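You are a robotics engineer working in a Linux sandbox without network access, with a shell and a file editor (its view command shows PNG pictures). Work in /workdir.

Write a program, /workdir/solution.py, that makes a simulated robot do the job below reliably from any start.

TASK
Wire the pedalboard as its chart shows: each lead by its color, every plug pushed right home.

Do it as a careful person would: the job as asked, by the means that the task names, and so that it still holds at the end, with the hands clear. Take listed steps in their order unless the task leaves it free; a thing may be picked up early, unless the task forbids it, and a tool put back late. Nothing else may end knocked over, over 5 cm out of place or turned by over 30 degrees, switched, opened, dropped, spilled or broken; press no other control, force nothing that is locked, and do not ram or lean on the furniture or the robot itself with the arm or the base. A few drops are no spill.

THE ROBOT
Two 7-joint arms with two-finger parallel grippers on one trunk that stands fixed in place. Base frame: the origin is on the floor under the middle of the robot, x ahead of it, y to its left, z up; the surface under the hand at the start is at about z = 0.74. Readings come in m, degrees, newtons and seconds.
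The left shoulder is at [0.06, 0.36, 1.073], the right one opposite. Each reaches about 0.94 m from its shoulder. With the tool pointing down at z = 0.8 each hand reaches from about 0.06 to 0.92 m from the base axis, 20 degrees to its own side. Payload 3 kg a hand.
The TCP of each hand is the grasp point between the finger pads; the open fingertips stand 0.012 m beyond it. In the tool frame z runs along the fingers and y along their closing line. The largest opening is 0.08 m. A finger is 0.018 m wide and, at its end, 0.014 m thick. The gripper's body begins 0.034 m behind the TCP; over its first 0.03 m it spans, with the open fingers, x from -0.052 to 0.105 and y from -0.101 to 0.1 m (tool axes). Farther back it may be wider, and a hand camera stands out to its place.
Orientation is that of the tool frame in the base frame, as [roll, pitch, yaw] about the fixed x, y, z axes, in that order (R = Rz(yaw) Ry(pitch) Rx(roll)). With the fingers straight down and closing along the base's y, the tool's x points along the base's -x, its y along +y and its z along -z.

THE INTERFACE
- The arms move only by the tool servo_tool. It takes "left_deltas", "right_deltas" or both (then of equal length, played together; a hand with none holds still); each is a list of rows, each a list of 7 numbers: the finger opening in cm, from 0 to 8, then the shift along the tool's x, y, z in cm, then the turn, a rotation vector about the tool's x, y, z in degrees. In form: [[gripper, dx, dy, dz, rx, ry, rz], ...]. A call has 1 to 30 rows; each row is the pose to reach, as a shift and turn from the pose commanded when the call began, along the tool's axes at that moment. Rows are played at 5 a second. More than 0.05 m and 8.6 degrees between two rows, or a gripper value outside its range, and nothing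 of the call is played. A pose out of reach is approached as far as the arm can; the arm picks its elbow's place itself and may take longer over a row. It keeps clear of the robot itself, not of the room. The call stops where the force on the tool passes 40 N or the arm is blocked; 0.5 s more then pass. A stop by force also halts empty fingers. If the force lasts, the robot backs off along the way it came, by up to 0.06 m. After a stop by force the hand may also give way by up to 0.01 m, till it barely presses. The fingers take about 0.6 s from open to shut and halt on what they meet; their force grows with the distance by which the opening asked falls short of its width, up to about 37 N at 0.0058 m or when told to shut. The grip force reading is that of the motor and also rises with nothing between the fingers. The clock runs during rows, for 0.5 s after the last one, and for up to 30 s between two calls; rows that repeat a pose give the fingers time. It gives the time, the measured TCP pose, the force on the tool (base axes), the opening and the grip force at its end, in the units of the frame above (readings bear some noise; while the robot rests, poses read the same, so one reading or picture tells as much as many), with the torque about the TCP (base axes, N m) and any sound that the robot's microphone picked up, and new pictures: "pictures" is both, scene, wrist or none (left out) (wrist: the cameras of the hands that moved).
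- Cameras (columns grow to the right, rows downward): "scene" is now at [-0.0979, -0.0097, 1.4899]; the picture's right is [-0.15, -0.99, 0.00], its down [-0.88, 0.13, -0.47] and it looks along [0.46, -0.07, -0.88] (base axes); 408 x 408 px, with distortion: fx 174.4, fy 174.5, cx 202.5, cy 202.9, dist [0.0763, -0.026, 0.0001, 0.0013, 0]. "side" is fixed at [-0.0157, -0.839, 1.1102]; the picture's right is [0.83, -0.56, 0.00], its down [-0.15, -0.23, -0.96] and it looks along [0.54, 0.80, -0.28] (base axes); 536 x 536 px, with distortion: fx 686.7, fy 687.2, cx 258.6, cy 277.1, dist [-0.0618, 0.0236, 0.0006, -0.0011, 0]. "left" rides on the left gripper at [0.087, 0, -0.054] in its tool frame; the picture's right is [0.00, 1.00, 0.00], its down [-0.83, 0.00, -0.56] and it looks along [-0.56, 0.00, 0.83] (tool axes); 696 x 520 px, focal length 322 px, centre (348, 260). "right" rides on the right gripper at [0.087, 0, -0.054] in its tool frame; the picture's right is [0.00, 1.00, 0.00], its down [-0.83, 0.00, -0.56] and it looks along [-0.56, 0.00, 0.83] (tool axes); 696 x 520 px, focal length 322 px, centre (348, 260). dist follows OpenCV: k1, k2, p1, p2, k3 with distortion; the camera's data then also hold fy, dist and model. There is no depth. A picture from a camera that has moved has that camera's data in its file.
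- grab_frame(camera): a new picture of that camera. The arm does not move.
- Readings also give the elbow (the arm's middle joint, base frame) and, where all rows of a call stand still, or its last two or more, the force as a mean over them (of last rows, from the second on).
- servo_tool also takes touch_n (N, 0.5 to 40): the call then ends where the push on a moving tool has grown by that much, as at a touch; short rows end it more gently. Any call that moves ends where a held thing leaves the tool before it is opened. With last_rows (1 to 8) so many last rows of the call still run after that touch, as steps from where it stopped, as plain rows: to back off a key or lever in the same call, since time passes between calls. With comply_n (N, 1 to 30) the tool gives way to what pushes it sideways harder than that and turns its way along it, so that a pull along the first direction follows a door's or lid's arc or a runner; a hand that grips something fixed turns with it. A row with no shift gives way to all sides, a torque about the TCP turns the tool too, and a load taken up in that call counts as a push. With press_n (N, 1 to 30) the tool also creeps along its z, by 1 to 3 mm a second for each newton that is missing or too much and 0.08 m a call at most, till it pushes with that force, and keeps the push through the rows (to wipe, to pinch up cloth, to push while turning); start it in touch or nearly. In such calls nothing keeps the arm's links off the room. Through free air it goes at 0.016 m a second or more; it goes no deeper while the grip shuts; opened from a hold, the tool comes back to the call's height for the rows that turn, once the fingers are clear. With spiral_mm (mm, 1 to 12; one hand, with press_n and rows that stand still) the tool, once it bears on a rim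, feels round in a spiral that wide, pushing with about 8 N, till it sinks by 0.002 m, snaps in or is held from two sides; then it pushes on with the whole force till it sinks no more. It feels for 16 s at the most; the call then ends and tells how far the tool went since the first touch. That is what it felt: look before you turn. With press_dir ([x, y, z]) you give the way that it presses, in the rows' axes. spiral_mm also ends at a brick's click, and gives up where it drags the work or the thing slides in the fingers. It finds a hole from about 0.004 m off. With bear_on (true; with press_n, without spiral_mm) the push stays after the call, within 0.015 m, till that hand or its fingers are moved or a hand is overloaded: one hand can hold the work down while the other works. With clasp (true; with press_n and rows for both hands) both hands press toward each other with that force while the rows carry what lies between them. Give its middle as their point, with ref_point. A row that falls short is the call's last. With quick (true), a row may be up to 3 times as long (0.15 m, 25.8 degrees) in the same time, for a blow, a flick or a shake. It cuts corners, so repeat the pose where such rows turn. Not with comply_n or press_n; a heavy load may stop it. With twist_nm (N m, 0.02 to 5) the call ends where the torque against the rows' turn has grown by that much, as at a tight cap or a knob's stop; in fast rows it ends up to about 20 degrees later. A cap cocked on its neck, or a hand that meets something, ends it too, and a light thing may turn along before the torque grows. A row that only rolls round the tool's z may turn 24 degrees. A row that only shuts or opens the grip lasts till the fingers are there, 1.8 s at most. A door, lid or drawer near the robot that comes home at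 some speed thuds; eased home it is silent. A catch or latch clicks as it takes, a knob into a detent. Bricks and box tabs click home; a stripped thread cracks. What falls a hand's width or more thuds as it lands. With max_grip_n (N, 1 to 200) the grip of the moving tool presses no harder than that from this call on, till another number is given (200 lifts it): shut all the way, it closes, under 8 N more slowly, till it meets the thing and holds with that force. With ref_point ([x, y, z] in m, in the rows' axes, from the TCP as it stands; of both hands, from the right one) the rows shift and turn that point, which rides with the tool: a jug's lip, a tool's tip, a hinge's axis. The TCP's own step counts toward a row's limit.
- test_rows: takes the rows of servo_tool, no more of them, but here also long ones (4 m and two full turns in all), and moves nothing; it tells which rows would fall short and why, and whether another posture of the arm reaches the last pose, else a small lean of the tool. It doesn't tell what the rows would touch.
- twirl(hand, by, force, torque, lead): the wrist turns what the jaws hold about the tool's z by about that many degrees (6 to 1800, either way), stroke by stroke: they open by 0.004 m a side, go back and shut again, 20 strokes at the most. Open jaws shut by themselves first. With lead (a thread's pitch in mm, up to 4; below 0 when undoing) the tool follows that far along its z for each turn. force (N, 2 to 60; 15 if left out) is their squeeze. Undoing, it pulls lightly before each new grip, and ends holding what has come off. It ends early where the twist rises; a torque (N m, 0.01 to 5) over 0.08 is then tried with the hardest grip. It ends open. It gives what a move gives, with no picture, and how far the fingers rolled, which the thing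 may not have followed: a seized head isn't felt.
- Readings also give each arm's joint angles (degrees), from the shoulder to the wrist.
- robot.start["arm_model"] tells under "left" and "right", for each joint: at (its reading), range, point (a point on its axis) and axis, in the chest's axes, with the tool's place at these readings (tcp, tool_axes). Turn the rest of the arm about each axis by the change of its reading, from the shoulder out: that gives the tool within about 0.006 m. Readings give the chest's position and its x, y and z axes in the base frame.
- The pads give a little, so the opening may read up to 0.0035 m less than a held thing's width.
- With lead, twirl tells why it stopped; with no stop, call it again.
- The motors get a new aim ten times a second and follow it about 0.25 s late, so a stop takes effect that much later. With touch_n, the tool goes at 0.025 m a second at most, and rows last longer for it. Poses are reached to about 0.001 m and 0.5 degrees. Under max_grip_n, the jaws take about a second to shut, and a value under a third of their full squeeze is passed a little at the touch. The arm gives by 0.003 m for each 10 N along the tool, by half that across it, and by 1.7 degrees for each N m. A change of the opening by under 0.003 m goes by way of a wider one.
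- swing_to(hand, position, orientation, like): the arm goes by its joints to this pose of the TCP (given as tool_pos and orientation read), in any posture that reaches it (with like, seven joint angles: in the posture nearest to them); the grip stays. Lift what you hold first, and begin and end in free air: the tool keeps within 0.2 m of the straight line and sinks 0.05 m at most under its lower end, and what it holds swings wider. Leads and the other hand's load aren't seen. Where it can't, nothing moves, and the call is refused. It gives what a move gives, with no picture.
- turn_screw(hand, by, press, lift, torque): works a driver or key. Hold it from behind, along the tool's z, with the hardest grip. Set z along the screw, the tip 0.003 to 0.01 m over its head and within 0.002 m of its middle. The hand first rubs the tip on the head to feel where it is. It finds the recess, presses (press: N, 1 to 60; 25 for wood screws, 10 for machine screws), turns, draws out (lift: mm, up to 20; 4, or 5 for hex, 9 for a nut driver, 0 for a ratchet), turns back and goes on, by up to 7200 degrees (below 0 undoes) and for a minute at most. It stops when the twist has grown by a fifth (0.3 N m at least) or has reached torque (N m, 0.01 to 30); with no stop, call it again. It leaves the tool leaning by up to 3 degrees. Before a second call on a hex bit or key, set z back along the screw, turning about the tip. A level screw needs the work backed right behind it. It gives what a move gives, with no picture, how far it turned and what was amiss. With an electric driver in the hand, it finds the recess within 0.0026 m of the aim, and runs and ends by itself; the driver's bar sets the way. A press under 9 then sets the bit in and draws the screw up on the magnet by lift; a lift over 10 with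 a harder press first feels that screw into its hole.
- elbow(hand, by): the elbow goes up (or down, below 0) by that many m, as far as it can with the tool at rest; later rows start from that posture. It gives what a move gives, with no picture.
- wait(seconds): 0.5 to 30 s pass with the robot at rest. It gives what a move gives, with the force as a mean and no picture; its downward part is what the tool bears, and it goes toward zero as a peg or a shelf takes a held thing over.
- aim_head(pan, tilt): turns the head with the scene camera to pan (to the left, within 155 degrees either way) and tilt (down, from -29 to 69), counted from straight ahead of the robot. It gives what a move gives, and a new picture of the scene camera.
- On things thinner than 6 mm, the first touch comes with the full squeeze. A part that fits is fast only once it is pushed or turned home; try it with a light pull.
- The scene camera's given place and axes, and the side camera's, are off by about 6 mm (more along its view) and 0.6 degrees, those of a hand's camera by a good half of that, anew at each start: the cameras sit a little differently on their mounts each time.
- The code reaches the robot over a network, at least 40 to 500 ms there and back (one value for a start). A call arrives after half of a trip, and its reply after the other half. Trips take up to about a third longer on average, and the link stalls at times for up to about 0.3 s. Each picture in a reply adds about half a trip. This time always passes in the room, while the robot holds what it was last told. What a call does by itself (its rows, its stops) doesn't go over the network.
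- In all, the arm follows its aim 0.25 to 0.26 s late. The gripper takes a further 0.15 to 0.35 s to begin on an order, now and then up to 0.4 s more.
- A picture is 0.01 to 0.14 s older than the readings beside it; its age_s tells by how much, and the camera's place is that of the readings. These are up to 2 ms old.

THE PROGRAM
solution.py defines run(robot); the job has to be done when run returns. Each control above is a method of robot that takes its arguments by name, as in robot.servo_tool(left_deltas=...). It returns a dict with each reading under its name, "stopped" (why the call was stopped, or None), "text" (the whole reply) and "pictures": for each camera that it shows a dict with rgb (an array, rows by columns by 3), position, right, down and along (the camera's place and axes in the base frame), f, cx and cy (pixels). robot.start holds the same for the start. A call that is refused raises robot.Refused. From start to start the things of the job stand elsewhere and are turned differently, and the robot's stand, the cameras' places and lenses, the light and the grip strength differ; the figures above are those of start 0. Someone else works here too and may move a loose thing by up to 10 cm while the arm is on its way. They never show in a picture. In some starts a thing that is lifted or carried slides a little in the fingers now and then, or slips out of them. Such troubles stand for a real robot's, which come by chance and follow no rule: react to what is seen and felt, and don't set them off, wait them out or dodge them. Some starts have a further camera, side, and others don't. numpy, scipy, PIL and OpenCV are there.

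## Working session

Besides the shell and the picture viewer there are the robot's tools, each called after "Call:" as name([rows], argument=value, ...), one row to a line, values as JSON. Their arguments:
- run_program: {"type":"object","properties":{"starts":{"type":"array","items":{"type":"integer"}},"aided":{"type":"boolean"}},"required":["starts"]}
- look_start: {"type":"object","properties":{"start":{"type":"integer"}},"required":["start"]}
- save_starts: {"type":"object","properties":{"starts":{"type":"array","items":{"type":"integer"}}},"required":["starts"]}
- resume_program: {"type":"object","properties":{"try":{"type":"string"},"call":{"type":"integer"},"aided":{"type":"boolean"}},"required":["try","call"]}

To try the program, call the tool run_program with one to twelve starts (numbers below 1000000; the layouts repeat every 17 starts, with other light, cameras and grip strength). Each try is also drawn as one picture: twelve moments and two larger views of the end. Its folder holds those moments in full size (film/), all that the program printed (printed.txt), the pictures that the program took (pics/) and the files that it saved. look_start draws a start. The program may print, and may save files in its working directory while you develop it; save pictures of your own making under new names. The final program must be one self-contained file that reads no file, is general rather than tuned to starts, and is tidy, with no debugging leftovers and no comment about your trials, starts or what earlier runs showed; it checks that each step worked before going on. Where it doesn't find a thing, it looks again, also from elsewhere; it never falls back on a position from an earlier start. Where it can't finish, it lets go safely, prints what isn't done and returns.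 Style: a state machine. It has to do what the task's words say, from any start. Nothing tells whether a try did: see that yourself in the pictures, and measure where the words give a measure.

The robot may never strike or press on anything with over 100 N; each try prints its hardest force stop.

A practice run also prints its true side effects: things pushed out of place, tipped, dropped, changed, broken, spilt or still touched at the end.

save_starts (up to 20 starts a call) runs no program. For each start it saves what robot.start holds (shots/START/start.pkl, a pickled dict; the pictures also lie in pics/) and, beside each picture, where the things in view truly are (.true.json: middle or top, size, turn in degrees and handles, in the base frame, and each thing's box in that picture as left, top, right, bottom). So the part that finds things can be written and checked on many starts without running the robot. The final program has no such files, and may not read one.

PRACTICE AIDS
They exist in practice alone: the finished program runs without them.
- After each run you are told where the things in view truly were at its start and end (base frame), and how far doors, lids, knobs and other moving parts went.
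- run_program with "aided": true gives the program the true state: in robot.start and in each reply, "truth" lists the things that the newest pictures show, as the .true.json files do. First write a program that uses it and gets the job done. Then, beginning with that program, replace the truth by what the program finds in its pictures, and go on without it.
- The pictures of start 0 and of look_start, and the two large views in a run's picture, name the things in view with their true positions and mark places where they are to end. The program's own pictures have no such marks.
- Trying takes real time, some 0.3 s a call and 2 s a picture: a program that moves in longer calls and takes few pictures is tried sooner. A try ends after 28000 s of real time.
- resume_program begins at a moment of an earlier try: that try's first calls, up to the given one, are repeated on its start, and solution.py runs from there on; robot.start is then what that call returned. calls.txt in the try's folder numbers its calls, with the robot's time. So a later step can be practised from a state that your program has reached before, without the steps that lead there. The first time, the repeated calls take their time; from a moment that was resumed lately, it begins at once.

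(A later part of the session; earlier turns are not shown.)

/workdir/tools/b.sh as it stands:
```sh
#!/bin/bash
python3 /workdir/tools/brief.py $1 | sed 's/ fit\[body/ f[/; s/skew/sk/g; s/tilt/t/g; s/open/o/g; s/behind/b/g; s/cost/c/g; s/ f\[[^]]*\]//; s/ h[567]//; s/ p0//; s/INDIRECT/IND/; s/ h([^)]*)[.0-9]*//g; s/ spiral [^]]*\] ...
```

Call:
run_program(starts=[104,105,106,107,108,109,111,112,113,114])

```text
start 104: the program ran to its end; ended at 1418 s after 422 calls; force stops 2, the hardest at 52 N; side effects: none; picture: runs/028_start104/film.png
truly, at the start (base frame, m): orange lead middle [0.421, 0.204, 0.744]; orange plug middle [0.42, 0.328, 0.747], turned 1.0 degrees; orange plug middle [0.421, 0.079, 0.747], turned 179.0 degrees; white lead middle [0.488, -0.001, 0.743]; white plug middle [0.477, 0.17, 0.745], turned -177.0 degrees; white plug middle [0.5, -0.172, 0.745], turned 5.0 degrees; blue lead middle [0.53, 0.124, 0.744]; blue plug middle [0.499, 0.311, 0.747], turned 10.0 degrees; blue plug middle [0.56, -0.063, 0.747], turned -172.0 degrees; red lead middle [0.57, -0.034, 0.743]; red plug middle [0.539, 0.17, 0.745], turned -172.0 degrees; red plug middle [0.604, -0.237, 0.745], turned 4.0 degrees; green lead middle [0.567, 0.156, 0.744]; green plug middle [0.568, 0.281, 0.747], turned 179.0 degrees; green plug middle [0.567, 0.032, 0.747], turned 0.0 degrees; purple lead middle [0.55, 0.023, 0.747]
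truly, at the end (base frame, m): orange lead middle [0.559, 0.189, 0.779]; orange plug middle [0.632, 0.211, 0.786], turned -86.0 degrees; orange plug middle [0.638, 0.166, 0.786], turned -88.0 degrees; white lead middle [0.551, 0.051, 0.774]; white plug middle [0.632, 0.135, 0.786], turned -86.0 degrees; white plug middle [0.64, -0.021, 0.786], turned -85.0 degrees; blue lead middle [0.548, 0.012, 0.768]; blue plug middle [0.65, -0.069, 0.786], turned -16.0 degrees; blue plug middle [0.641, 0.105, 0.786], turned 94.0 degrees; red lead middle [0.552, -0.094, 0.761]; red plug middle [0.638, 0.017, 0.786], turned -87.0 degrees; red plug middle [0.649, -0.207, 0.786], turned -87.0 degrees; green lead middle [0.579, -0.159, 0.777]; green plug middle [0.655, -0.176, 0.786], turned -85.0 degrees; green plug middle [0.653, -0.131, 0.786], turned -88.0 degrees; purple lead middle [0.557, -0.032, 0.77]
The pedalboard is wired as its chart shows.

start 105: the program ran to its end; ended at 1244 s after 396 calls; force stops 0; side effects: none; picture: runs/028_start105/film.png
truly, at the start (base frame, m): orange lead middle [0.359, 0.192, 0.744]; orange plug middle [0.372, 0.316, 0.747], turned -5.0 degrees; orange plug middle [0.347, 0.068, 0.747], turned 176.0 degrees; white lead middle [0.358, -0.016, 0.743]; white plug middle [0.4, 0.149, 0.746], turned 161.0 degrees; white plug middle [0.34, -0.186, 0.745], turned -7.0 degrees; blue lead middle [0.42, 0.191, 0.743]; blue plug middle [0.42, 0.381, 0.747], turned 120.0 degrees; blue plug middle [0.421, 0.002, 0.747], turned 80.0 degrees; red lead middle [0.391, 0.096, 0.744]; red plug middle [0.455, 0.292, 0.746], turned 162.0 degrees; red plug middle [0.329, -0.101, 0.746], turned -21.0 degrees; green lead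 middle [0.467, 0.257, 0.744]; green plug middle [0.473, 0.381, 0.747], turned 177.0 degrees; green plug middle [0.463, 0.132, 0.747], turned -1.0 degrees; purple lead middle [0.487, 0.051, 0.743]
truly, at the end (base frame, m): orange lead middle [0.458, 0.235, 0.777]; orange plug middle [0.533, 0.216, 0.786], turned 89.0 degrees; orange plug middle [0.533, 0.262, 0.786], turned 93.0 degrees; white lead middle [0.441, 0.105, 0.773]; white plug middle [0.526, 0.184, 0.786], turned 88.0 degrees; white plug middle [0.527, 0.029, 0.786], turned -98.0 degrees; blue lead middle [0.436, 0.066, 0.77]; blue plug middle [0.535, -0.02, 0.786], turned 90.0 degrees; blue plug middle [0.534, 0.154, 0.786], turned 91.0 degrees; red lead middle [0.438, -0.047, 0.759]; red plug middle [0.527, 0.067, 0.786], turned 90.0 degrees; red plug middle [0.529, -0.158, 0.786], turned 92.0 degrees; green lead middle [0.46, -0.1, 0.78]; green plug middle [0.536, -0.127, 0.786], turned 90.0 degrees; green plug middle [0.536, -0.081, 0.786], turned 90.0 degrees; purple lead middle [0.463, 0.014, 0.757]
The pedalboard is wired as its chart shows.

start 106: the program ran to its end; ended at 1322 s after 400 calls; force stops 0; side effects: none; picture: runs/028_start106/film.png
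truly, at the start (base frame, m): orange lead middle [0.379, -0.006, 0.744]; orange plug middle [0.382, 0.119, 0.747], turned -1.0 degrees; orange plug middle [0.375, -0.13, 0.747], turned 177.0 degrees; white lead middle [0.419, -0.117, 0.743]; white plug middle [0.431, 0.054, 0.745], turned 175.0 degrees; white plug middle [0.408, -0.287, 0.745], turned -3.0 degrees; blue lead middle [0.453, 0.011, 0.743]; blue plug middle [0.443, 0.2, 0.747], turned 131.0 degrees; blue plug middle [0.462, -0.178, 0.747], turned 151.0 degrees; red lead middle [0.541, -0.006, 0.743]; red plug middle [0.569, 0.198, 0.745], turned 171.0 degrees; red plug middle [0.515, -0.211, 0.745], turned -6.0 degrees; green lead middle [0.506, 0.101, 0.744]; green plug middle [0.51, 0.225, 0.747], turned 178.0 degrees; green plug middle [0.504, -0.024, 0.747], turned -1.0 degrees; purple lead middle [0.578, -0.161, 0.743]
truly, at the end (base frame, m): orange lead middle [0.539, 0.098, 0.779]; orange plug middle [0.614, 0.116, 0.786], turned -89.0 degrees; orange plug middle [0.614, 0.071, 0.786], turned -93.0 degrees; white lead middle [0.52, -0.038, 0.775]; white plug middle [0.607, 0.039, 0.786], turned -86.0 degrees; white plug middle [0.605, -0.116, 0.786], turned -91.0 degrees; blue lead middle [0.515, -0.078, 0.774]; blue plug middle [0.612, -0.165, 0.786], turned -94.0 degrees; blue plug middle [0.614, 0.009, 0.786], turned -89.0 degrees; red lead middle [0.512, -0.189, 0.762]; red plug middle [0.604, -0.303, 0.786], turned 90.0 degrees; red plug middle [0.606, -0.078, 0.786], turned 89.0 degrees; green lead middle [0.535, -0.249, 0.784]; green plug middle [0.612, -0.227, 0.786], turned -90.0 degrees; green plug middle [0.612, -0.272, 0.786], turned 91.0 degrees; purple lead middle [0.524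, -0.119, 0.763]
The pedalboard is wired as its chart shows.

start 107: the program ran to its end; ended at 1221 s after 410 calls; force stops 0; side effects: none; picture: runs/028_start107/film.png
truly, at the start (base frame, m): orange lead middle [0.45, 0.158, 0.744]; orange plug middle [0.467, 0.281, 0.747], turned -7.0 degrees; orange plug middle [0.431, 0.034, 0.747], turned 171.0 degrees; white lead middle [0.495, -0.111, 0.743]; white plug middle [0.482, 0.06, 0.745], turned -177.0 degrees; white plug middle [0.509, -0.282, 0.745], turned 6.0 degrees; blue lead middle [0.507, 0.105, 0.743]; blue plug middle [0.507, 0.294, 0.747], turned 148.0 degrees; blue plug middle [0.507, -0.084, 0.747], turned 129.0 degrees; red lead middle [0.538, 0.113, 0.743]; red plug middle [0.539, 0.319, 0.745], turned 179.0 degrees; red plug middle [0.539, -0.093, 0.745], turned 1.0 degrees; green lead middle [0.62, 0.133, 0.744]; green plug middle [0.615, 0.257, 0.747], turned -178.0 degrees; green plug middle [0.626, 0.008, 0.747], turned 3.0 degrees; purple lead middle [0.586, -0.045, 0.743]
truly, at the end (base frame, m): orange lead middle [0.582, 0.21, 0.78]; orange plug middle [0.656, 0.241, 0.786], turned -83.0 degrees; orange plug middle [0.66, 0.196, 0.786], turned -86.0 degrees; white lead middle [0.576, 0.079, 0.773]; white plug middle [0.655, 0.164, 0.786], turned 13.0 degrees; white plug middle [0.668, 0.009, 0.786], turned -92.0 degrees; blue lead middle [0.574, 0.038, 0.77]; blue plug middle [0.679, -0.039, 0.786], turned 92.0 degrees; blue plug middle [0.665, 0.134, 0.786], turned 96.0 degrees; red lead middle [0.582, -0.071, 0.76]; red plug middle [0.683, -0.177, 0.786], turned 93.0 degrees; red plug middle [0.665, 0.047, 0.786], turned 101.0 degrees; green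 lead middle [0.61, -0.127, 0.781]; green plug middle [0.684, -0.101, 0.786], turned -84.0 degrees; green plug middle [0.688, -0.146, 0.786], turned 96.0 degrees; purple lead middle [0.587, 0.0, 0.762]
The pedalboard is wired as its chart shows.

start 108: the program ran to its end; ended at 1081 s after 369 calls; force stops 0; side effects: none; picture: runs/028_start108/film.png
truly, at the start (base frame, m): orange lead middle [0.352, 0.072, 0.745]; orange plug middle [0.353, 0.197, 0.747], turned 179.0 degrees; orange plug middle [0.367, -0.051, 0.747], turned 7.0 degrees; white lead middle [0.337, -0.089, 0.743]; white plug middle [0.322, 0.081, 0.745], turned -176.0 degrees; white plug middle [0.355, -0.26, 0.745], turned 6.0 degrees; blue lead middle [0.4, 0.066, 0.743]; blue plug middle [0.392, 0.255, 0.747], turned 141.0 degrees; blue plug middle [0.409, -0.123, 0.747], turned 137.0 degrees; red lead middle [0.464, 0.063, 0.743]; red plug middle [0.456, 0.269, 0.745], turned -179.0 degrees; red plug middle [0.474, -0.143, 0.745], turned 4.0 degrees; green lead middle [0.506, 0.127, 0.744]; green plug middle [0.502, 0.251, 0.747], turned -178.0 degrees; green plug middle [0.513, 0.003, 0.747], turned 3.0 degrees; purple lead middle [0.489, -0.086, 0.743]
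truly, at the end (base frame, m): orange lead middle [0.466, 0.152, 0.784]; orange plug middle [0.538, 0.184, 0.786], turned 95.0 degrees; orange plug middle [0.544, 0.139, 0.786], turned 95.0 degrees; white lead middle [0.461, 0.023, 0.772]; white plug middle [0.539, 0.108, 0.786], turned -74.0 degrees; white plug middle [0.553, -0.047, 0.786], turned -86.0 degrees; blue lead middle [0.46, -0.017, 0.77]; blue plug middle [0.549, 0.078, 0.786], turned 95.0 degrees; blue plug middle [0.564, -0.096, 0.786], turned 98.0 degrees; red lead middle [0.469, -0.131, 0.759]; red plug middle [0.569, -0.234, 0.786], turned 95.0 degrees; red plug middle [0.549, -0.01, 0.786], turned 96.0 degrees; green lead middle [0.495, -0.183, 0.781]; green plug middle [0.57, -0.157, 0.786], turned -85.0 degrees; green plug middle [0.574, -0.202, 0.786], turned -85.0 degrees; purple lead middle [0.473, -0.06, 0.762]
The pedalboard is wired as its chart shows.

start 109: the program ran to its end; ended at 1159 s after 411 calls; force stops 0; side effects: none; picture: runs/028_start109/film.png
truly, at the start (base frame, m): orange lead middle [0.386, 0.137, 0.744]; orange plug middle [0.393, 0.262, 0.747], turned -3.0 degrees; orange plug middle [0.376, 0.013, 0.747], turned 175.0 degrees; white lead middle [0.407, -0.029, 0.743]; white plug middle [0.428, 0.141, 0.745], turned 172.0 degrees; white plug middle [0.387, -0.199, 0.745], turned -6.0 degrees; blue lead middle [0.457, 0.055, 0.743]; blue plug middle [0.457, 0.244, 0.747], turned 148.0 degrees; blue plug middle [0.457, -0.134, 0.747], turned 129.0 degrees; red lead middle [0.528, 0.086, 0.743]; red plug middle [0.558, 0.29, 0.745], turned 171.0 degrees; red plug middle [0.499, -0.118, 0.745], turned -7.0 degrees; green lead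 middle [0.514, 0.136, 0.744]; green plug middle [0.52, 0.261, 0.747], turned 177.0 degrees; green plug middle [0.511, 0.012, 0.747], turned -1.0 degrees; purple lead middle [0.538, -0.065, 0.743]
truly, at the end (base frame, m): orange lead middle [0.549, 0.208, 0.779]; orange plug middle [0.622, 0.178, 0.786], turned 82.0 degrees; orange plug middle [0.626, 0.223, 0.786], turned -96.0 degrees; white lead middle [0.52, 0.078, 0.773]; white plug middle [0.612, 0.148, 0.786], turned -87.0 degrees; white plug middle [0.598, -0.007, 0.786], turned -96.0 degrees; blue lead middle [0.511, 0.039, 0.772]; blue plug middle [0.6, -0.057, 0.786], turned -95.0 degrees; blue plug middle [0.616, 0.116, 0.786], turned -95.0 degrees; red lead middle [0.498, -0.076, 0.76]; red plug middle [0.58, -0.193, 0.786], turned -90.0 degrees; red plug middle [0.601, 0.031, 0.786], turned 86.0 degrees; green lead middle [0.517, -0.13, 0.779]; green plug middle [0.59, -0.163, 0.786], turned 83.0 degrees; green plug middle [0.594, -0.118, 0.786], turned 85.0 degrees; purple lead middle [0.517, -0.001, 0.762]
The pedalboard is wired as its chart shows.

start 111: the program ran to its end; ended at 1254 s after 368 calls; force stops 0; side effects: none; picture: runs/028_start111/film.png
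truly, at the start (base frame, m): orange lead middle [0.403, 0.149, 0.744]; orange plug middle [0.421, 0.272, 0.747], turned -9.0 degrees; orange plug middle [0.39, 0.025, 0.747], turned 175.0 degrees; white lead middle [0.418, -0.074, 0.743]; white plug middle [0.446, 0.094, 0.745], turned 167.0 degrees; white plug middle [0.415, -0.245, 0.745], turned 3.0 degrees; blue lead middle [0.457, 0.105, 0.743]; blue plug middle [0.457, 0.294, 0.747], turned 36.0 degrees; blue plug middle [0.457, -0.085, 0.747], turned 150.0 degrees; red lead middle [0.492, -0.076, 0.743]; red plug middle [0.49, 0.131, 0.745], turned 180.0 degrees; red plug middle [0.496, -0.282, 0.745], turned 2.0 degrees; green lead middle [0.517, 0.155, 0.744]; green plug middle [0.518, 0.28, 0.747], turned 179.0 degrees; green plug middle [0.518, 0.03, 0.747], turned 1.0 degrees; purple lead middle [0.53, -0.029, 0.743]
truly, at the end (base frame, m): orange lead middle [0.545, 0.26, 0.78]; orange plug middle [0.618, 0.231, 0.786], turned -95.0 degrees; orange plug middle [0.623, 0.276, 0.786], turned -96.0 degrees; white lead middle [0.517, 0.129, 0.772]; white plug middle [0.608, 0.2, 0.786], turned 87.0 degrees; white plug middle [0.594, 0.046, 0.786], turned 84.0 degrees; blue lead middle [0.508, 0.091, 0.768]; blue plug middle [0.613, 0.169, 0.786], turned -95.0 degrees; blue plug middle [0.596, -0.004, 0.786], turned -96.0 degrees; red lead middle [0.496, -0.025, 0.759]; red plug middle [0.597, 0.083, 0.786], turned -95.0 degrees; red plug middle [0.576, -0.141, 0.786], turned 92.0 degrees; green lead middle [0.512, -0.083, 0.779]; green plug middle [0.59, -0.065, 0.786], turned 83.0 degrees; green plug middle [0.586, -0.111, 0.786], turned -97.0 degrees; purple lead middle [0.515, 0.052, 0.763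]
The pedalboard is wired as its chart shows.

start 112: the program ran to its end; ended at 1240 s after 377 calls; force stops 0; side effects: none; picture: runs/028_start112/film.png
truly, at the start (base frame, m): orange lead middle [0.438, 0.213, 0.744]; orange plug middle [0.431, 0.337, 0.747], turned 4.0 degrees; orange plug middle [0.443, 0.089, 0.747], turned -178.0 degrees; white lead middle [0.452, 0.081, 0.743]; white plug middle [0.464, 0.252, 0.745], turned 177.0 degrees; white plug middle [0.441, -0.09, 0.745], turned -3.0 degrees; blue lead middle [0.482, 0.144, 0.743]; blue plug middle [0.469, 0.333, 0.747], turned 23.0 degrees; blue plug middle [0.494, -0.045, 0.747], turned 173.0 degrees; red lead middle [0.53, 0.189, 0.743]; red plug middle [0.515, 0.394, 0.745], turned -175.0 degrees; red plug middle [0.508, -0.014, 0.745], turned -12.0 degrees; green lead middle [0.572, 0.215, 0.744]; green plug middle [0.586, 0.339, 0.747], turned 173.0 degrees; green plug middle [0.561, 0.091, 0.747], turned -4.0 degrees; purple lead middle [0.572, 0.005, 0.743]
truly, at the end (base frame, m): orange lead middle [0.56, 0.302, 0.78]; orange plug middle [0.635, 0.278, 0.786], turned 87.0 degrees; orange plug middle [0.637, 0.323, 0.786], turned -93.0 degrees; white lead middle [0.539, 0.17, 0.77]; white plug middle [0.626, 0.246, 0.786], turned -87.0 degrees; white plug middle [0.62, 0.091, 0.786], turned 176.0 degrees; blue lead middle [0.532, 0.132, 0.767]; blue plug middle [0.626, 0.042, 0.786], turned -49.0 degrees; blue plug middle [0.632, 0.216, 0.786], turned 89.0 degrees; red lead middle [0.526, 0.019, 0.76]; red plug middle [0.622, 0.129, 0.786], turned -36.0 degrees; red plug middle [0.613, -0.096, 0.786], turned -94.0 degrees; green lead middle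 [0.546, -0.041, 0.784]; green plug middle [0.622, -0.065, 0.786], turned -92.0 degrees; green plug middle [0.623, -0.02, 0.786], turned -91.0 degrees; purple lead middle [0.54, 0.092, 0.762]
The pedalboard is wired as its chart shows.

start 113: the program ran to its end; ended at 1222 s after 368 calls; force stops 0; side effects: none; picture: runs/028_start113/film.png
truly, at the start (base frame, m): orange lead middle [0.405, 0.037, 0.744]; orange plug middle [0.411, 0.162, 0.747], turned -2.0 degrees; orange plug middle [0.397, -0.087, 0.747], turned 176.0 degrees; white lead middle [0.411, -0.158, 0.743]; white plug middle [0.423, 0.013, 0.745], turned 175.0 degrees; white plug middle [0.4, -0.329, 0.745], turned -3.0 degrees; blue lead middle [0.573, -0.034, 0.743]; blue plug middle [0.56, 0.155, 0.747], turned 140.0 degrees; blue plug middle [0.587, -0.223, 0.747], turned 146.0 degrees; red lead middle [0.489, -0.026, 0.743]; red plug middle [0.483, 0.18, 0.745], turned -179.0 degrees; red plug middle [0.496, -0.232, 0.745], turned 3.0 degrees; green lead middle [0.522, 0.004, 0.744]; green plug middle [0.522, 0.129, 0.747], turned 180.0 degrees; green plug middle [0.523, -0.121, 0.747], turned 0.0 degrees; purple lead middle [0.523, -0.174, 0.743]
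truly, at the end (base frame, m): orange lead middle [0.56, 0.064, 0.78]; orange plug middle [0.637, 0.083, 0.786], turned 79.0 degrees; orange plug middle [0.635, 0.038, 0.786], turned -95.0 degrees; white lead middle [0.535, -0.065, 0.774]; white plug middle [0.625, 0.008, 0.786], turned 79.0 degrees; white plug middle [0.616, -0.148, 0.786], turned -95.0 degrees; blue lead middle [0.53, -0.104, 0.766]; blue plug middle [0.631, -0.024, 0.786], turned -81.0 degrees; blue plug middle [0.62, -0.197, 0.786], turned -95.0 degrees; red lead middle [0.519, -0.216, 0.763]; red plug middle [0.605, -0.335, 0.786], turned 69.0 degrees; red plug middle [0.618, -0.11, 0.786], turned 88.0 degrees; green lead middle [0.54, -0.274, 0.779]; green plug middle [0.614, -0.304, 0.786], turned 85.0 degrees; green plug middle [0.617, -0.259, 0.786], turned 86.0 degrees; purple lead middle [0.532, -0.15, 0.769]
The pedalboard is wired as its chart shows.

start 114: the program ran to its end; ended at 978 s after 340 calls; force stops 0; side effects: none; picture: runs/028_start114/film.png
truly, at the start (base frame, m): orange lead middle [0.386, 0.096, 0.744]; orange plug middle [0.381, 0.221, 0.747], turned 3.0 degrees; orange plug middle [0.39, -0.028, 0.747], turned -179.0 degrees; white lead middle [0.465, -0.141, 0.744]; white plug middle [0.43, 0.026, 0.745], turned -173.0 degrees; white plug middle [0.484, -0.31, 0.745], turned -2.0 degrees; blue lead middle [0.446, 0.087, 0.744]; blue plug middle [0.452, 0.276, 0.747], turned 173.0 degrees; blue plug middle [0.438, -0.102, 0.747], turned -11.0 degrees; red lead middle [0.468, -0.061, 0.743]; red plug middle [0.49, 0.144, 0.745], turned 171.0 degrees; red plug middle [0.438, -0.264, 0.745], turned -8.0 degrees; green lead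 middle [0.522, 0.117, 0.744]; green plug middle [0.523, 0.242, 0.747], turned 180.0 degrees; green plug middle [0.518, -0.007, 0.747], turned -3.0 degrees; purple lead middle [0.532, -0.068, 0.743]
truly, at the end (base frame, m): orange lead middle [0.511, 0.178, 0.78]; orange plug middle [0.586, 0.205, 0.786], turned -84.0 degrees; orange plug middle [0.588, 0.16, 0.786], turned -89.0 degrees; white lead middle [0.502, 0.045, 0.773]; white plug middle [0.583, 0.128, 0.786], turned 93.0 degrees; white plug middle [0.591, -0.027, 0.786], turned 93.0 degrees; blue lead middle [0.499, 0.006, 0.771]; blue plug middle [0.592, 0.098, 0.786], turned -85.0 degrees; blue plug middle [0.601, -0.075, 0.786], turned 102.0 degrees; red lead middle [0.503, -0.107, 0.764]; red plug middle [0.601, -0.214, 0.786], turned 91.0 degrees; red plug middle [0.589, 0.011, 0.786], turned 95.0 degrees; green lead middle [0.53, -0.161, 0.779]; green plug middle [0.607, -0.182, 0.786], turned 92.0 degrees; green plug middle [0.604, -0.137, 0.786], turned 93.0 degrees; purple lead middle [0.511, -0.031, 0.762]
The pedalboard is wired as its chart shows.
```

```bash
cd /workdir && cat > tools/odd.sh <<'EOF'
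#!/bin/bash
# odd.sh RUN : the errands of a batch that were not plain
for d in /workdir/runs/$1_start*; do n=$(basename $d); /workdir/tools/b.sh $n ${2:-300} | grep -v "shut [0-9.]* P[0-9]*/[0-9]*\*$" | grep -v "shut [0-9.]* sp snap P[0-9]*/[0-9]*$"; grep "seats" $d/log.txt | tail -1 | sed 's/[0-9]*: //g'; done
EOF
chmod +x tools/odd.sh; tools/odd.sh 028; grep -n -B8 -A8 "move failed" runs/028_start104/log.txt | cut -c1-300 | head -80
```

```text
##### 028_start104
 58: L green 10 IND (d67 y259 yaw87 s0.89) [rake sk0 t24 o0 b43 z16 c4.5] cable 0.73 [0. 0. 0.] RAKE
 283: R red 6 (d65 y-253 yaw-88 s0.99) [sk-64 t24 o65 b-7 z16 c4.5] shut 9.8 GIVE_UP_JACK LAY_DOWN place [-160. -240.] -90.0 2.2
 715: L blue 4 (d154 y187 yaw87 s1.00) [sk34 z14 c4.5] shut 12.7 LAY_DOWN place [-120. 150.] 30.0 0.7
 1294: R orange 1 (d185 y275 yaw118 s0.99) [sk-12 z14 c0.5] shut 12.3 !! move failed in move push stopped in row 3 (right hand): the force on the tool passed its limit at 52 N (the readings are from after the stop); the  P0/3 !! move failed in move push stopped in row 10 (right hand): the force on t
 jacks [[], [13]] 0.01 [-0.6 1.7 -0.] -0.02 seats{6: -2.2, 8: -1.7, 4: -3.0, 5: -2.2, 3: -3.0, 2: -3.0, 1: 13.3} 1369: L orange 1 (d28 y194 h46 yaw0 s1.00) [seated sk0 z50 c0.0] shut 12.3 P30/17 P33/16
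 seats{8: -1.7, 4: -3.0, 3: -2.5, 2: -3.0} end 1418
   seats {-1.5, -1.2, 0.5, -1.2, -1.7, -3.0, -0.5, -1.5, -1.5, -2.5, -3.0, -0.2}
##### 028_start105
 end 1244
   seats {-0.7, -0.7, 0.3, 0.3, 0.5, 0.8, -0.5, -1.0, 0.8, 0.8, -0.7, -0.7}
##### 028_start106
 134: R green 10 (d164 y-54 yaw102 s1.00) [sk0 z17 c1.8] shut 12.4 GIVE_UP_JACK LAY_DOWN place [-130. -45.] 50.0 1.3
 270: L purple 9 IND (d56 y88 yaw96 s1.00) [rake sk0 t24 o0 b39 z16 c4.5] cable 0.65 [0. 0. 0.] RAKE
 486: R red 12 (d104 y-132 yaw-85 s0.98) [sk-12 t24 o29 b2 z16 c1.1] shut 10.1 GIVE_UP_JACK LAY_DOWN place [-160. -225.] -90.0 1.0
 end 1322
   seats {-0.7, -0.2, 1.3, 1.0, 1.3, 0.8, -0.2, 0.0, 1.3, 0.8, -0.2, 0.0}
##### 028_start107
 57: R green 11 (d54 y-28 yaw-92 s1.00) [sk-64 t24 o71 b-3 z16 c3.3] shut 12.1 LAY_DOWN place [-150. -195.] -90.0 1.7
 427: L red 12 IND (d117 y285 yaw85 s1.00) [sk0 z14 c0.0] shut 10.0 LAY_DOWN PUT_BACK FAILED
 487: L red 6 IND (d155 y-133 yaw-96 s1.00) [cable sk0 z14 c5.1] cable 0.77 [0.5 0. 0.] shut 1.8 LAY_DOWN place [-160. -180.] -90.0 0.6
 end 1221
   seats {-0.5, -0.2, 0.0, 1.3, 0.0, 0.8, -0.2, -1.0, -0.7, -0.7, 0.5, 1.3}
##### 028_start108
 56: L green 11 (d37 y254 yaw86 s0.99) [sk64 t24 o71 b-3 z17 c3.7] fit (d38 y255 h7 yaw87 p-1 s1.00) None FAILED
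 80: R green 11 IND (d48 y23 yaw-92 s0.99) [rake sk0 t24 o0 b43 z17 c4.5] cable 0.72 [0. 0. 0.] RAKE
 end 1081
   seats {-0.5, -0.2, 0.8, 1.3, 1.0, 1.0, 0.0, -0.2, 1.3, -0.5, 1.0, 1.0}
##### 028_start109
 55: L green 11 (d115 y212 yaw94 s0.98) [sk0 z13 c0.0] shut 12.4 P31/15 P33/18*
 208: R purple 9 IND (d79 y72 yaw94 s1.00) [rake sk0 t24 o0 b39 z15 c4.5] cable 0.69 [-0.5 0. 0.] RAKE
 503: R red 6 (d148 y100 yaw69 s1.00) [sk51 z14 c2.3] shut 10.5 GIVE_UP_JACK LAY_DOWN place [-120. 60.] 30.0 0.8
 seats{6: 2.0} 730: R blue 4 (d195 y172 yaw101 s1.00) [sk0 z14 c0.0] shut 12.6 P30/14 P33/12
 seats{6: 1.8, 7: 1.8} 1050: L orange 2 (d201 y90 yaw-129 s1.00) [sk0 z14 c0.0] shut 12.6 P32/11
 end 1159
   seats {0.0, 0.0, 0.5, 1.3, 0.8, 1.5, 0.3, -0.5, 0.5, 1.5, -0.5, -0.5}
##### 028_start111
 235: L purple 9 (d73 y55 yaw91 s0.99) [sk64 z14 c2.6] shut 10.1 GIVE_UP_JACK LAY_DOWN place [-140. -255.] -90.0 1.7
 1174: L orange 2 (d196 y83 yaw-127 s0.99) [sk0 z14 c0.0] shut 12.5 sp P31/14*
 end 1254
   seats {-1.0, -0.7, 0.0, 0.8, 0.5, 0.0, -1.2, -1.0, 0.0, 0.5, -0.7, 0.3}
##### 028_start112
 59: L green 10 IND (d58 y199 yaw87 s0.99) [rake sk0 t24 o0 b43 z16 c4.5] cable 0.76 [-1. 0. 0.] RAKE
 573: R red 12 (d48 y-302 yaw-58 s0.99) [sk43 z14 c1.9] shut 10.2 GIVE_UP_JACK LAY_DOWN place [-120. -285.] -30.0 0.8
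 end 1240
   seats {-0.5, -0.7, 0.5, 0.5, 0.8, 0.8, -0.5, -0.5, 0.8, 1.3, -0.7, -0.7}
##### 028_start113
 431: R purple 9 (d131 y-240 yaw-98 s0.98) [sk0 z14 c0.0] shut 9.9 !! draped GIVE_UP_JACK LAY_DOWN place [-170. -120.] -90.0 1.0
 end 1222
   seats {-0.7, -0.7, -0.7, -0.7, 0.3, 0.8, 0.5, 0.3, 0.3, 0.3, -0.5, -0.5}
##### 028_start114
 jacks [[0], [13]] 0.17 [1.6 0.2 -0.1] 0.38 seats{5: 1.8} end 978
   seats {-0.7, -0.2, 1.8, 1.0, 0.3, 0.3, 1.5, 1.3, 0.8, 1.3, -0.2, 0.0}
411-== carry t=1324
412-   conveyed True 12.3 [ 0.6 -0.8 -1.4]
413-== line_up t=1331
414-   jacks [[1]] 0.00 [0.1 0.  0. ] -0.00
415-   hold [ 3.5 -0.1  8.4  0.9] 0.93
416-== enter t=1334
417-   push 8.0 [16.7 -0.1 -0.2] [-3.1 -2.3  0.8]  False
418-== push_home t=1344
419:   !! move failed in move push stopped in row 3 (right hand): the force on the tool passed its limit at 52 N (the readings are from after the stop); the commanded pose is now the measured one {'right': array([-35.9,  -6.2, -27.8,   1.9,  -2.4,  -3.8])} {'right': array([44., 73.,  7., 45., -8., 6
420-   push 30.0 [  0.2  -2.8 -29.4] [-3.1 -0.8  1.7]  True
421:   !! move failed in move push stopped in row 10 (right hand): the force on the tool passed its limit at 40 N (the readings are from after the stop); the commanded pose is now the measured one {'right': array([-19.3,   6.9,  -2. ,  -0.9,   2. ,   0.7])} {'right': array([45., 80.,  7., 33., -8., 
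422-   push 30.0 [ 13.3   4.6 -29.7] [-3.1  0.5  0.7]  True
423-   push 30.0 [ 16.2   7.9 -29.1] [-0.6 -0.4  1.1]  True
424:   !! move failed in move push None {'right': array([-15.9,  -3.2,   0. ,   0.2,  -0.6,  -0.2])} {'right': array([46., 83.,  5., 27., -8., 73., 45.])}
425-   push 30.0 [ 15.6   5.8 -29.7] [-5.2 -2.6  1.9]  False
426-== release t=1354
427-== withdraw t=1355
428-   risen True over 0.00
429-== survey t=1362
430-   jacks [[], [13]] 0.01 [-0.6  1.7 -0. ] -0.02
431-   seats {10: -1.5, 11: -1.2, 12: 0.3, 6: -2.2, 8: -1.7, 4: -3.0, 9: -0.5, 5: -2.2, 7: -1.2, 3: -3.0, 2: -3.0, 1: 13.3}
432-== approach t=1369
```

```bash
cd /workdir; ls; ls src tools; wc -l src/*.py; sed -n 395,470p runs/028_start104/log.txt | cut -c1-260
```

```text
__pycache__
best_018.py
best_024.py
best_027.py
build.sh
pics
runs
shots
solution.py
src
start0
tools
view
src:
a_head.py
b_board.py
c_chart.py
d_plugs.py
e_held.py
f_table.py
m_arms.py
n_grasps.py
o_ways.py
p_plan.py
q_job.py
z_tail.py

tools:
b.sh
base.py
brief.py
dev.py
geo.py
maps.py
mont.py
odd.sh
ortho.py
plan.py
sheet.py
sheet2.py
show.py
state.py
   226 src/a_head.py
   122 src/b_board.py
    42 src/c_chart.py
   216 src/d_plugs.py
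   115 src/e_held.py
   155 src/f_table.py
   220 src/m_arms.py
   185 src/n_grasps.py
   147 src/o_ways.py
   237 src/p_plan.py
   560 src/q_job.py
    53 src/z_tail.py
  2278 total
   risen True over 0.00
== survey t=1287
   jacks [[0, 1], [13]] 0.12 [-0.1  0.2 -0.1] 0.08
   seats {10: -0.5, 11: -0.5, 12: 0.8, 6: 0.8, 8: 0.0, 4: -0.2, 9: 0.8, 5: 1.0, 7: 0.8, 3: 1.0, 2: -0.7}
   orange 1 (d185 y275 h6 yaw118 p0 s0.99) 0.0 [body skew0 tilt4 open27 behind2 z14 cost0.0]
   order ['orange']
== approach t=1294
  >> right orange 1 True (d185 y275 h6 yaw118 p0 s0.99) [body skew-12 tilt4 open32 behind2 z14 cost0.5]
== measure_plug t=1302
   fit (d183 y272 h8 yaw118 p-5 s1.00) [body skew0 tilt-1 open27 behind2 z14 cost0.0]
== take t=1306
   down False [-0.2 -0.6  1.4] [-0.1  0.3  0.6]
   shut 12.3 [ 2.   0.   7.  -4.2] [ 0.1 -0.  -0.2]
== lift t=1319
   lifted True 12.3 over 0.00 [-0.2 -0.2 -0.1]
   hold [3.3 0.  8.4 0.5] 0.89
== carry t=1324
   conveyed True 12.3 [ 0.6 -0.8 -1.4]
== line_up t=1331
   jacks [[1]] 0.00 [0.1 0.  0. ] -0.00
   hold [ 3.5 -0.1  8.4  0.9] 0.93
== enter t=1334
   push 8.0 [16.7 -0.1 -0.2] [-3.1 -2.3  0.8]  False
== push_home t=1344
   !! move failed in move push stopped in row 3 (right hand): the force on the tool passed its limit at 52 N (the readings are from after the stop); the commanded pose is now the measured one {'right': array([-35.9,  -6.2, -27.8,   1.9,  -2.4,  -3.8])} {'right
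   push 30.0 [  0.2  -2.8 -29.4] [-3.1 -0.8  1.7]  True
   !! move failed in move push stopped in row 10 (right hand): the force on the tool passed its limit at 40 N (the readings are from after the stop); the commanded pose is now the measured one {'right': array([-19.3,   6.9,  -2. ,  -0.9,   2. ,   0.7])} {'righ
   push 30.0 [ 13.3   4.6 -29.7] [-3.1  0.5  0.7]  True
   push 30.0 [ 16.2   7.9 -29.1] [-0.6 -0.4  1.1]  True
   !! move failed in move push None {'right': array([-15.9,  -3.2,   0. ,   0.2,  -0.6,  -0.2])} {'right': array([46., 83.,  5., 27., -8., 73., 45.])}
   push 30.0 [ 15.6   5.8 -29.7] [-5.2 -2.6  1.9]  False
== release t=1354
== withdraw t=1355
   risen True over 0.00
== survey t=1362
   jacks [[], [13]] 0.01 [-0.6  1.7 -0. ] -0.02
   seats {10: -1.5, 11: -1.2, 12: 0.3, 6: -2.2, 8: -1.7, 4: -3.0, 9: -0.5, 5: -2.2, 7: -1.2, 3: -3.0, 2: -3.0, 1: 13.3}
== approach t=1369
  >> left orange 1 True (d28 y194 h46 yaw0 p0 s1.00) [seated skew0 tilt4 open18 behind3 z50 cost0.0]
== measure_seat t=1376
   seat 0.013250000000000015
== take t=1377
   down False [-0.2 -0.4  0.4] [-0.2  0.5 -0.3]
   shut 12.3 [ 3.   0.   4.4 -4.4] [-0.1 -0.1  0.1]
== push_home t=1388
   push 30.0 [29.7 -1.3 -1.4] [-16.7   0.8   2.6]  False
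   push 30.0 [33.1 -1.2 -1.2] [-16.5   1.1   3.1]  False
== release t=1396
== withdraw t=1398
   risen True over 0.00
== survey t=1403
   jacks [[], [13]] 0.00 [ 0.5 -0.4  0. ] 0.01
   seats {10: -1.5, 11: -1.2, 12: 0.5, 6: -1.2, 8: -1.7, 4: -3.0, 9: -0.5, 5: -1.5, 7: -1.5, 3: -2.5, 2: -3.0, 1: -0.2}
   order []
== finish t=1410
== report t=1418
```

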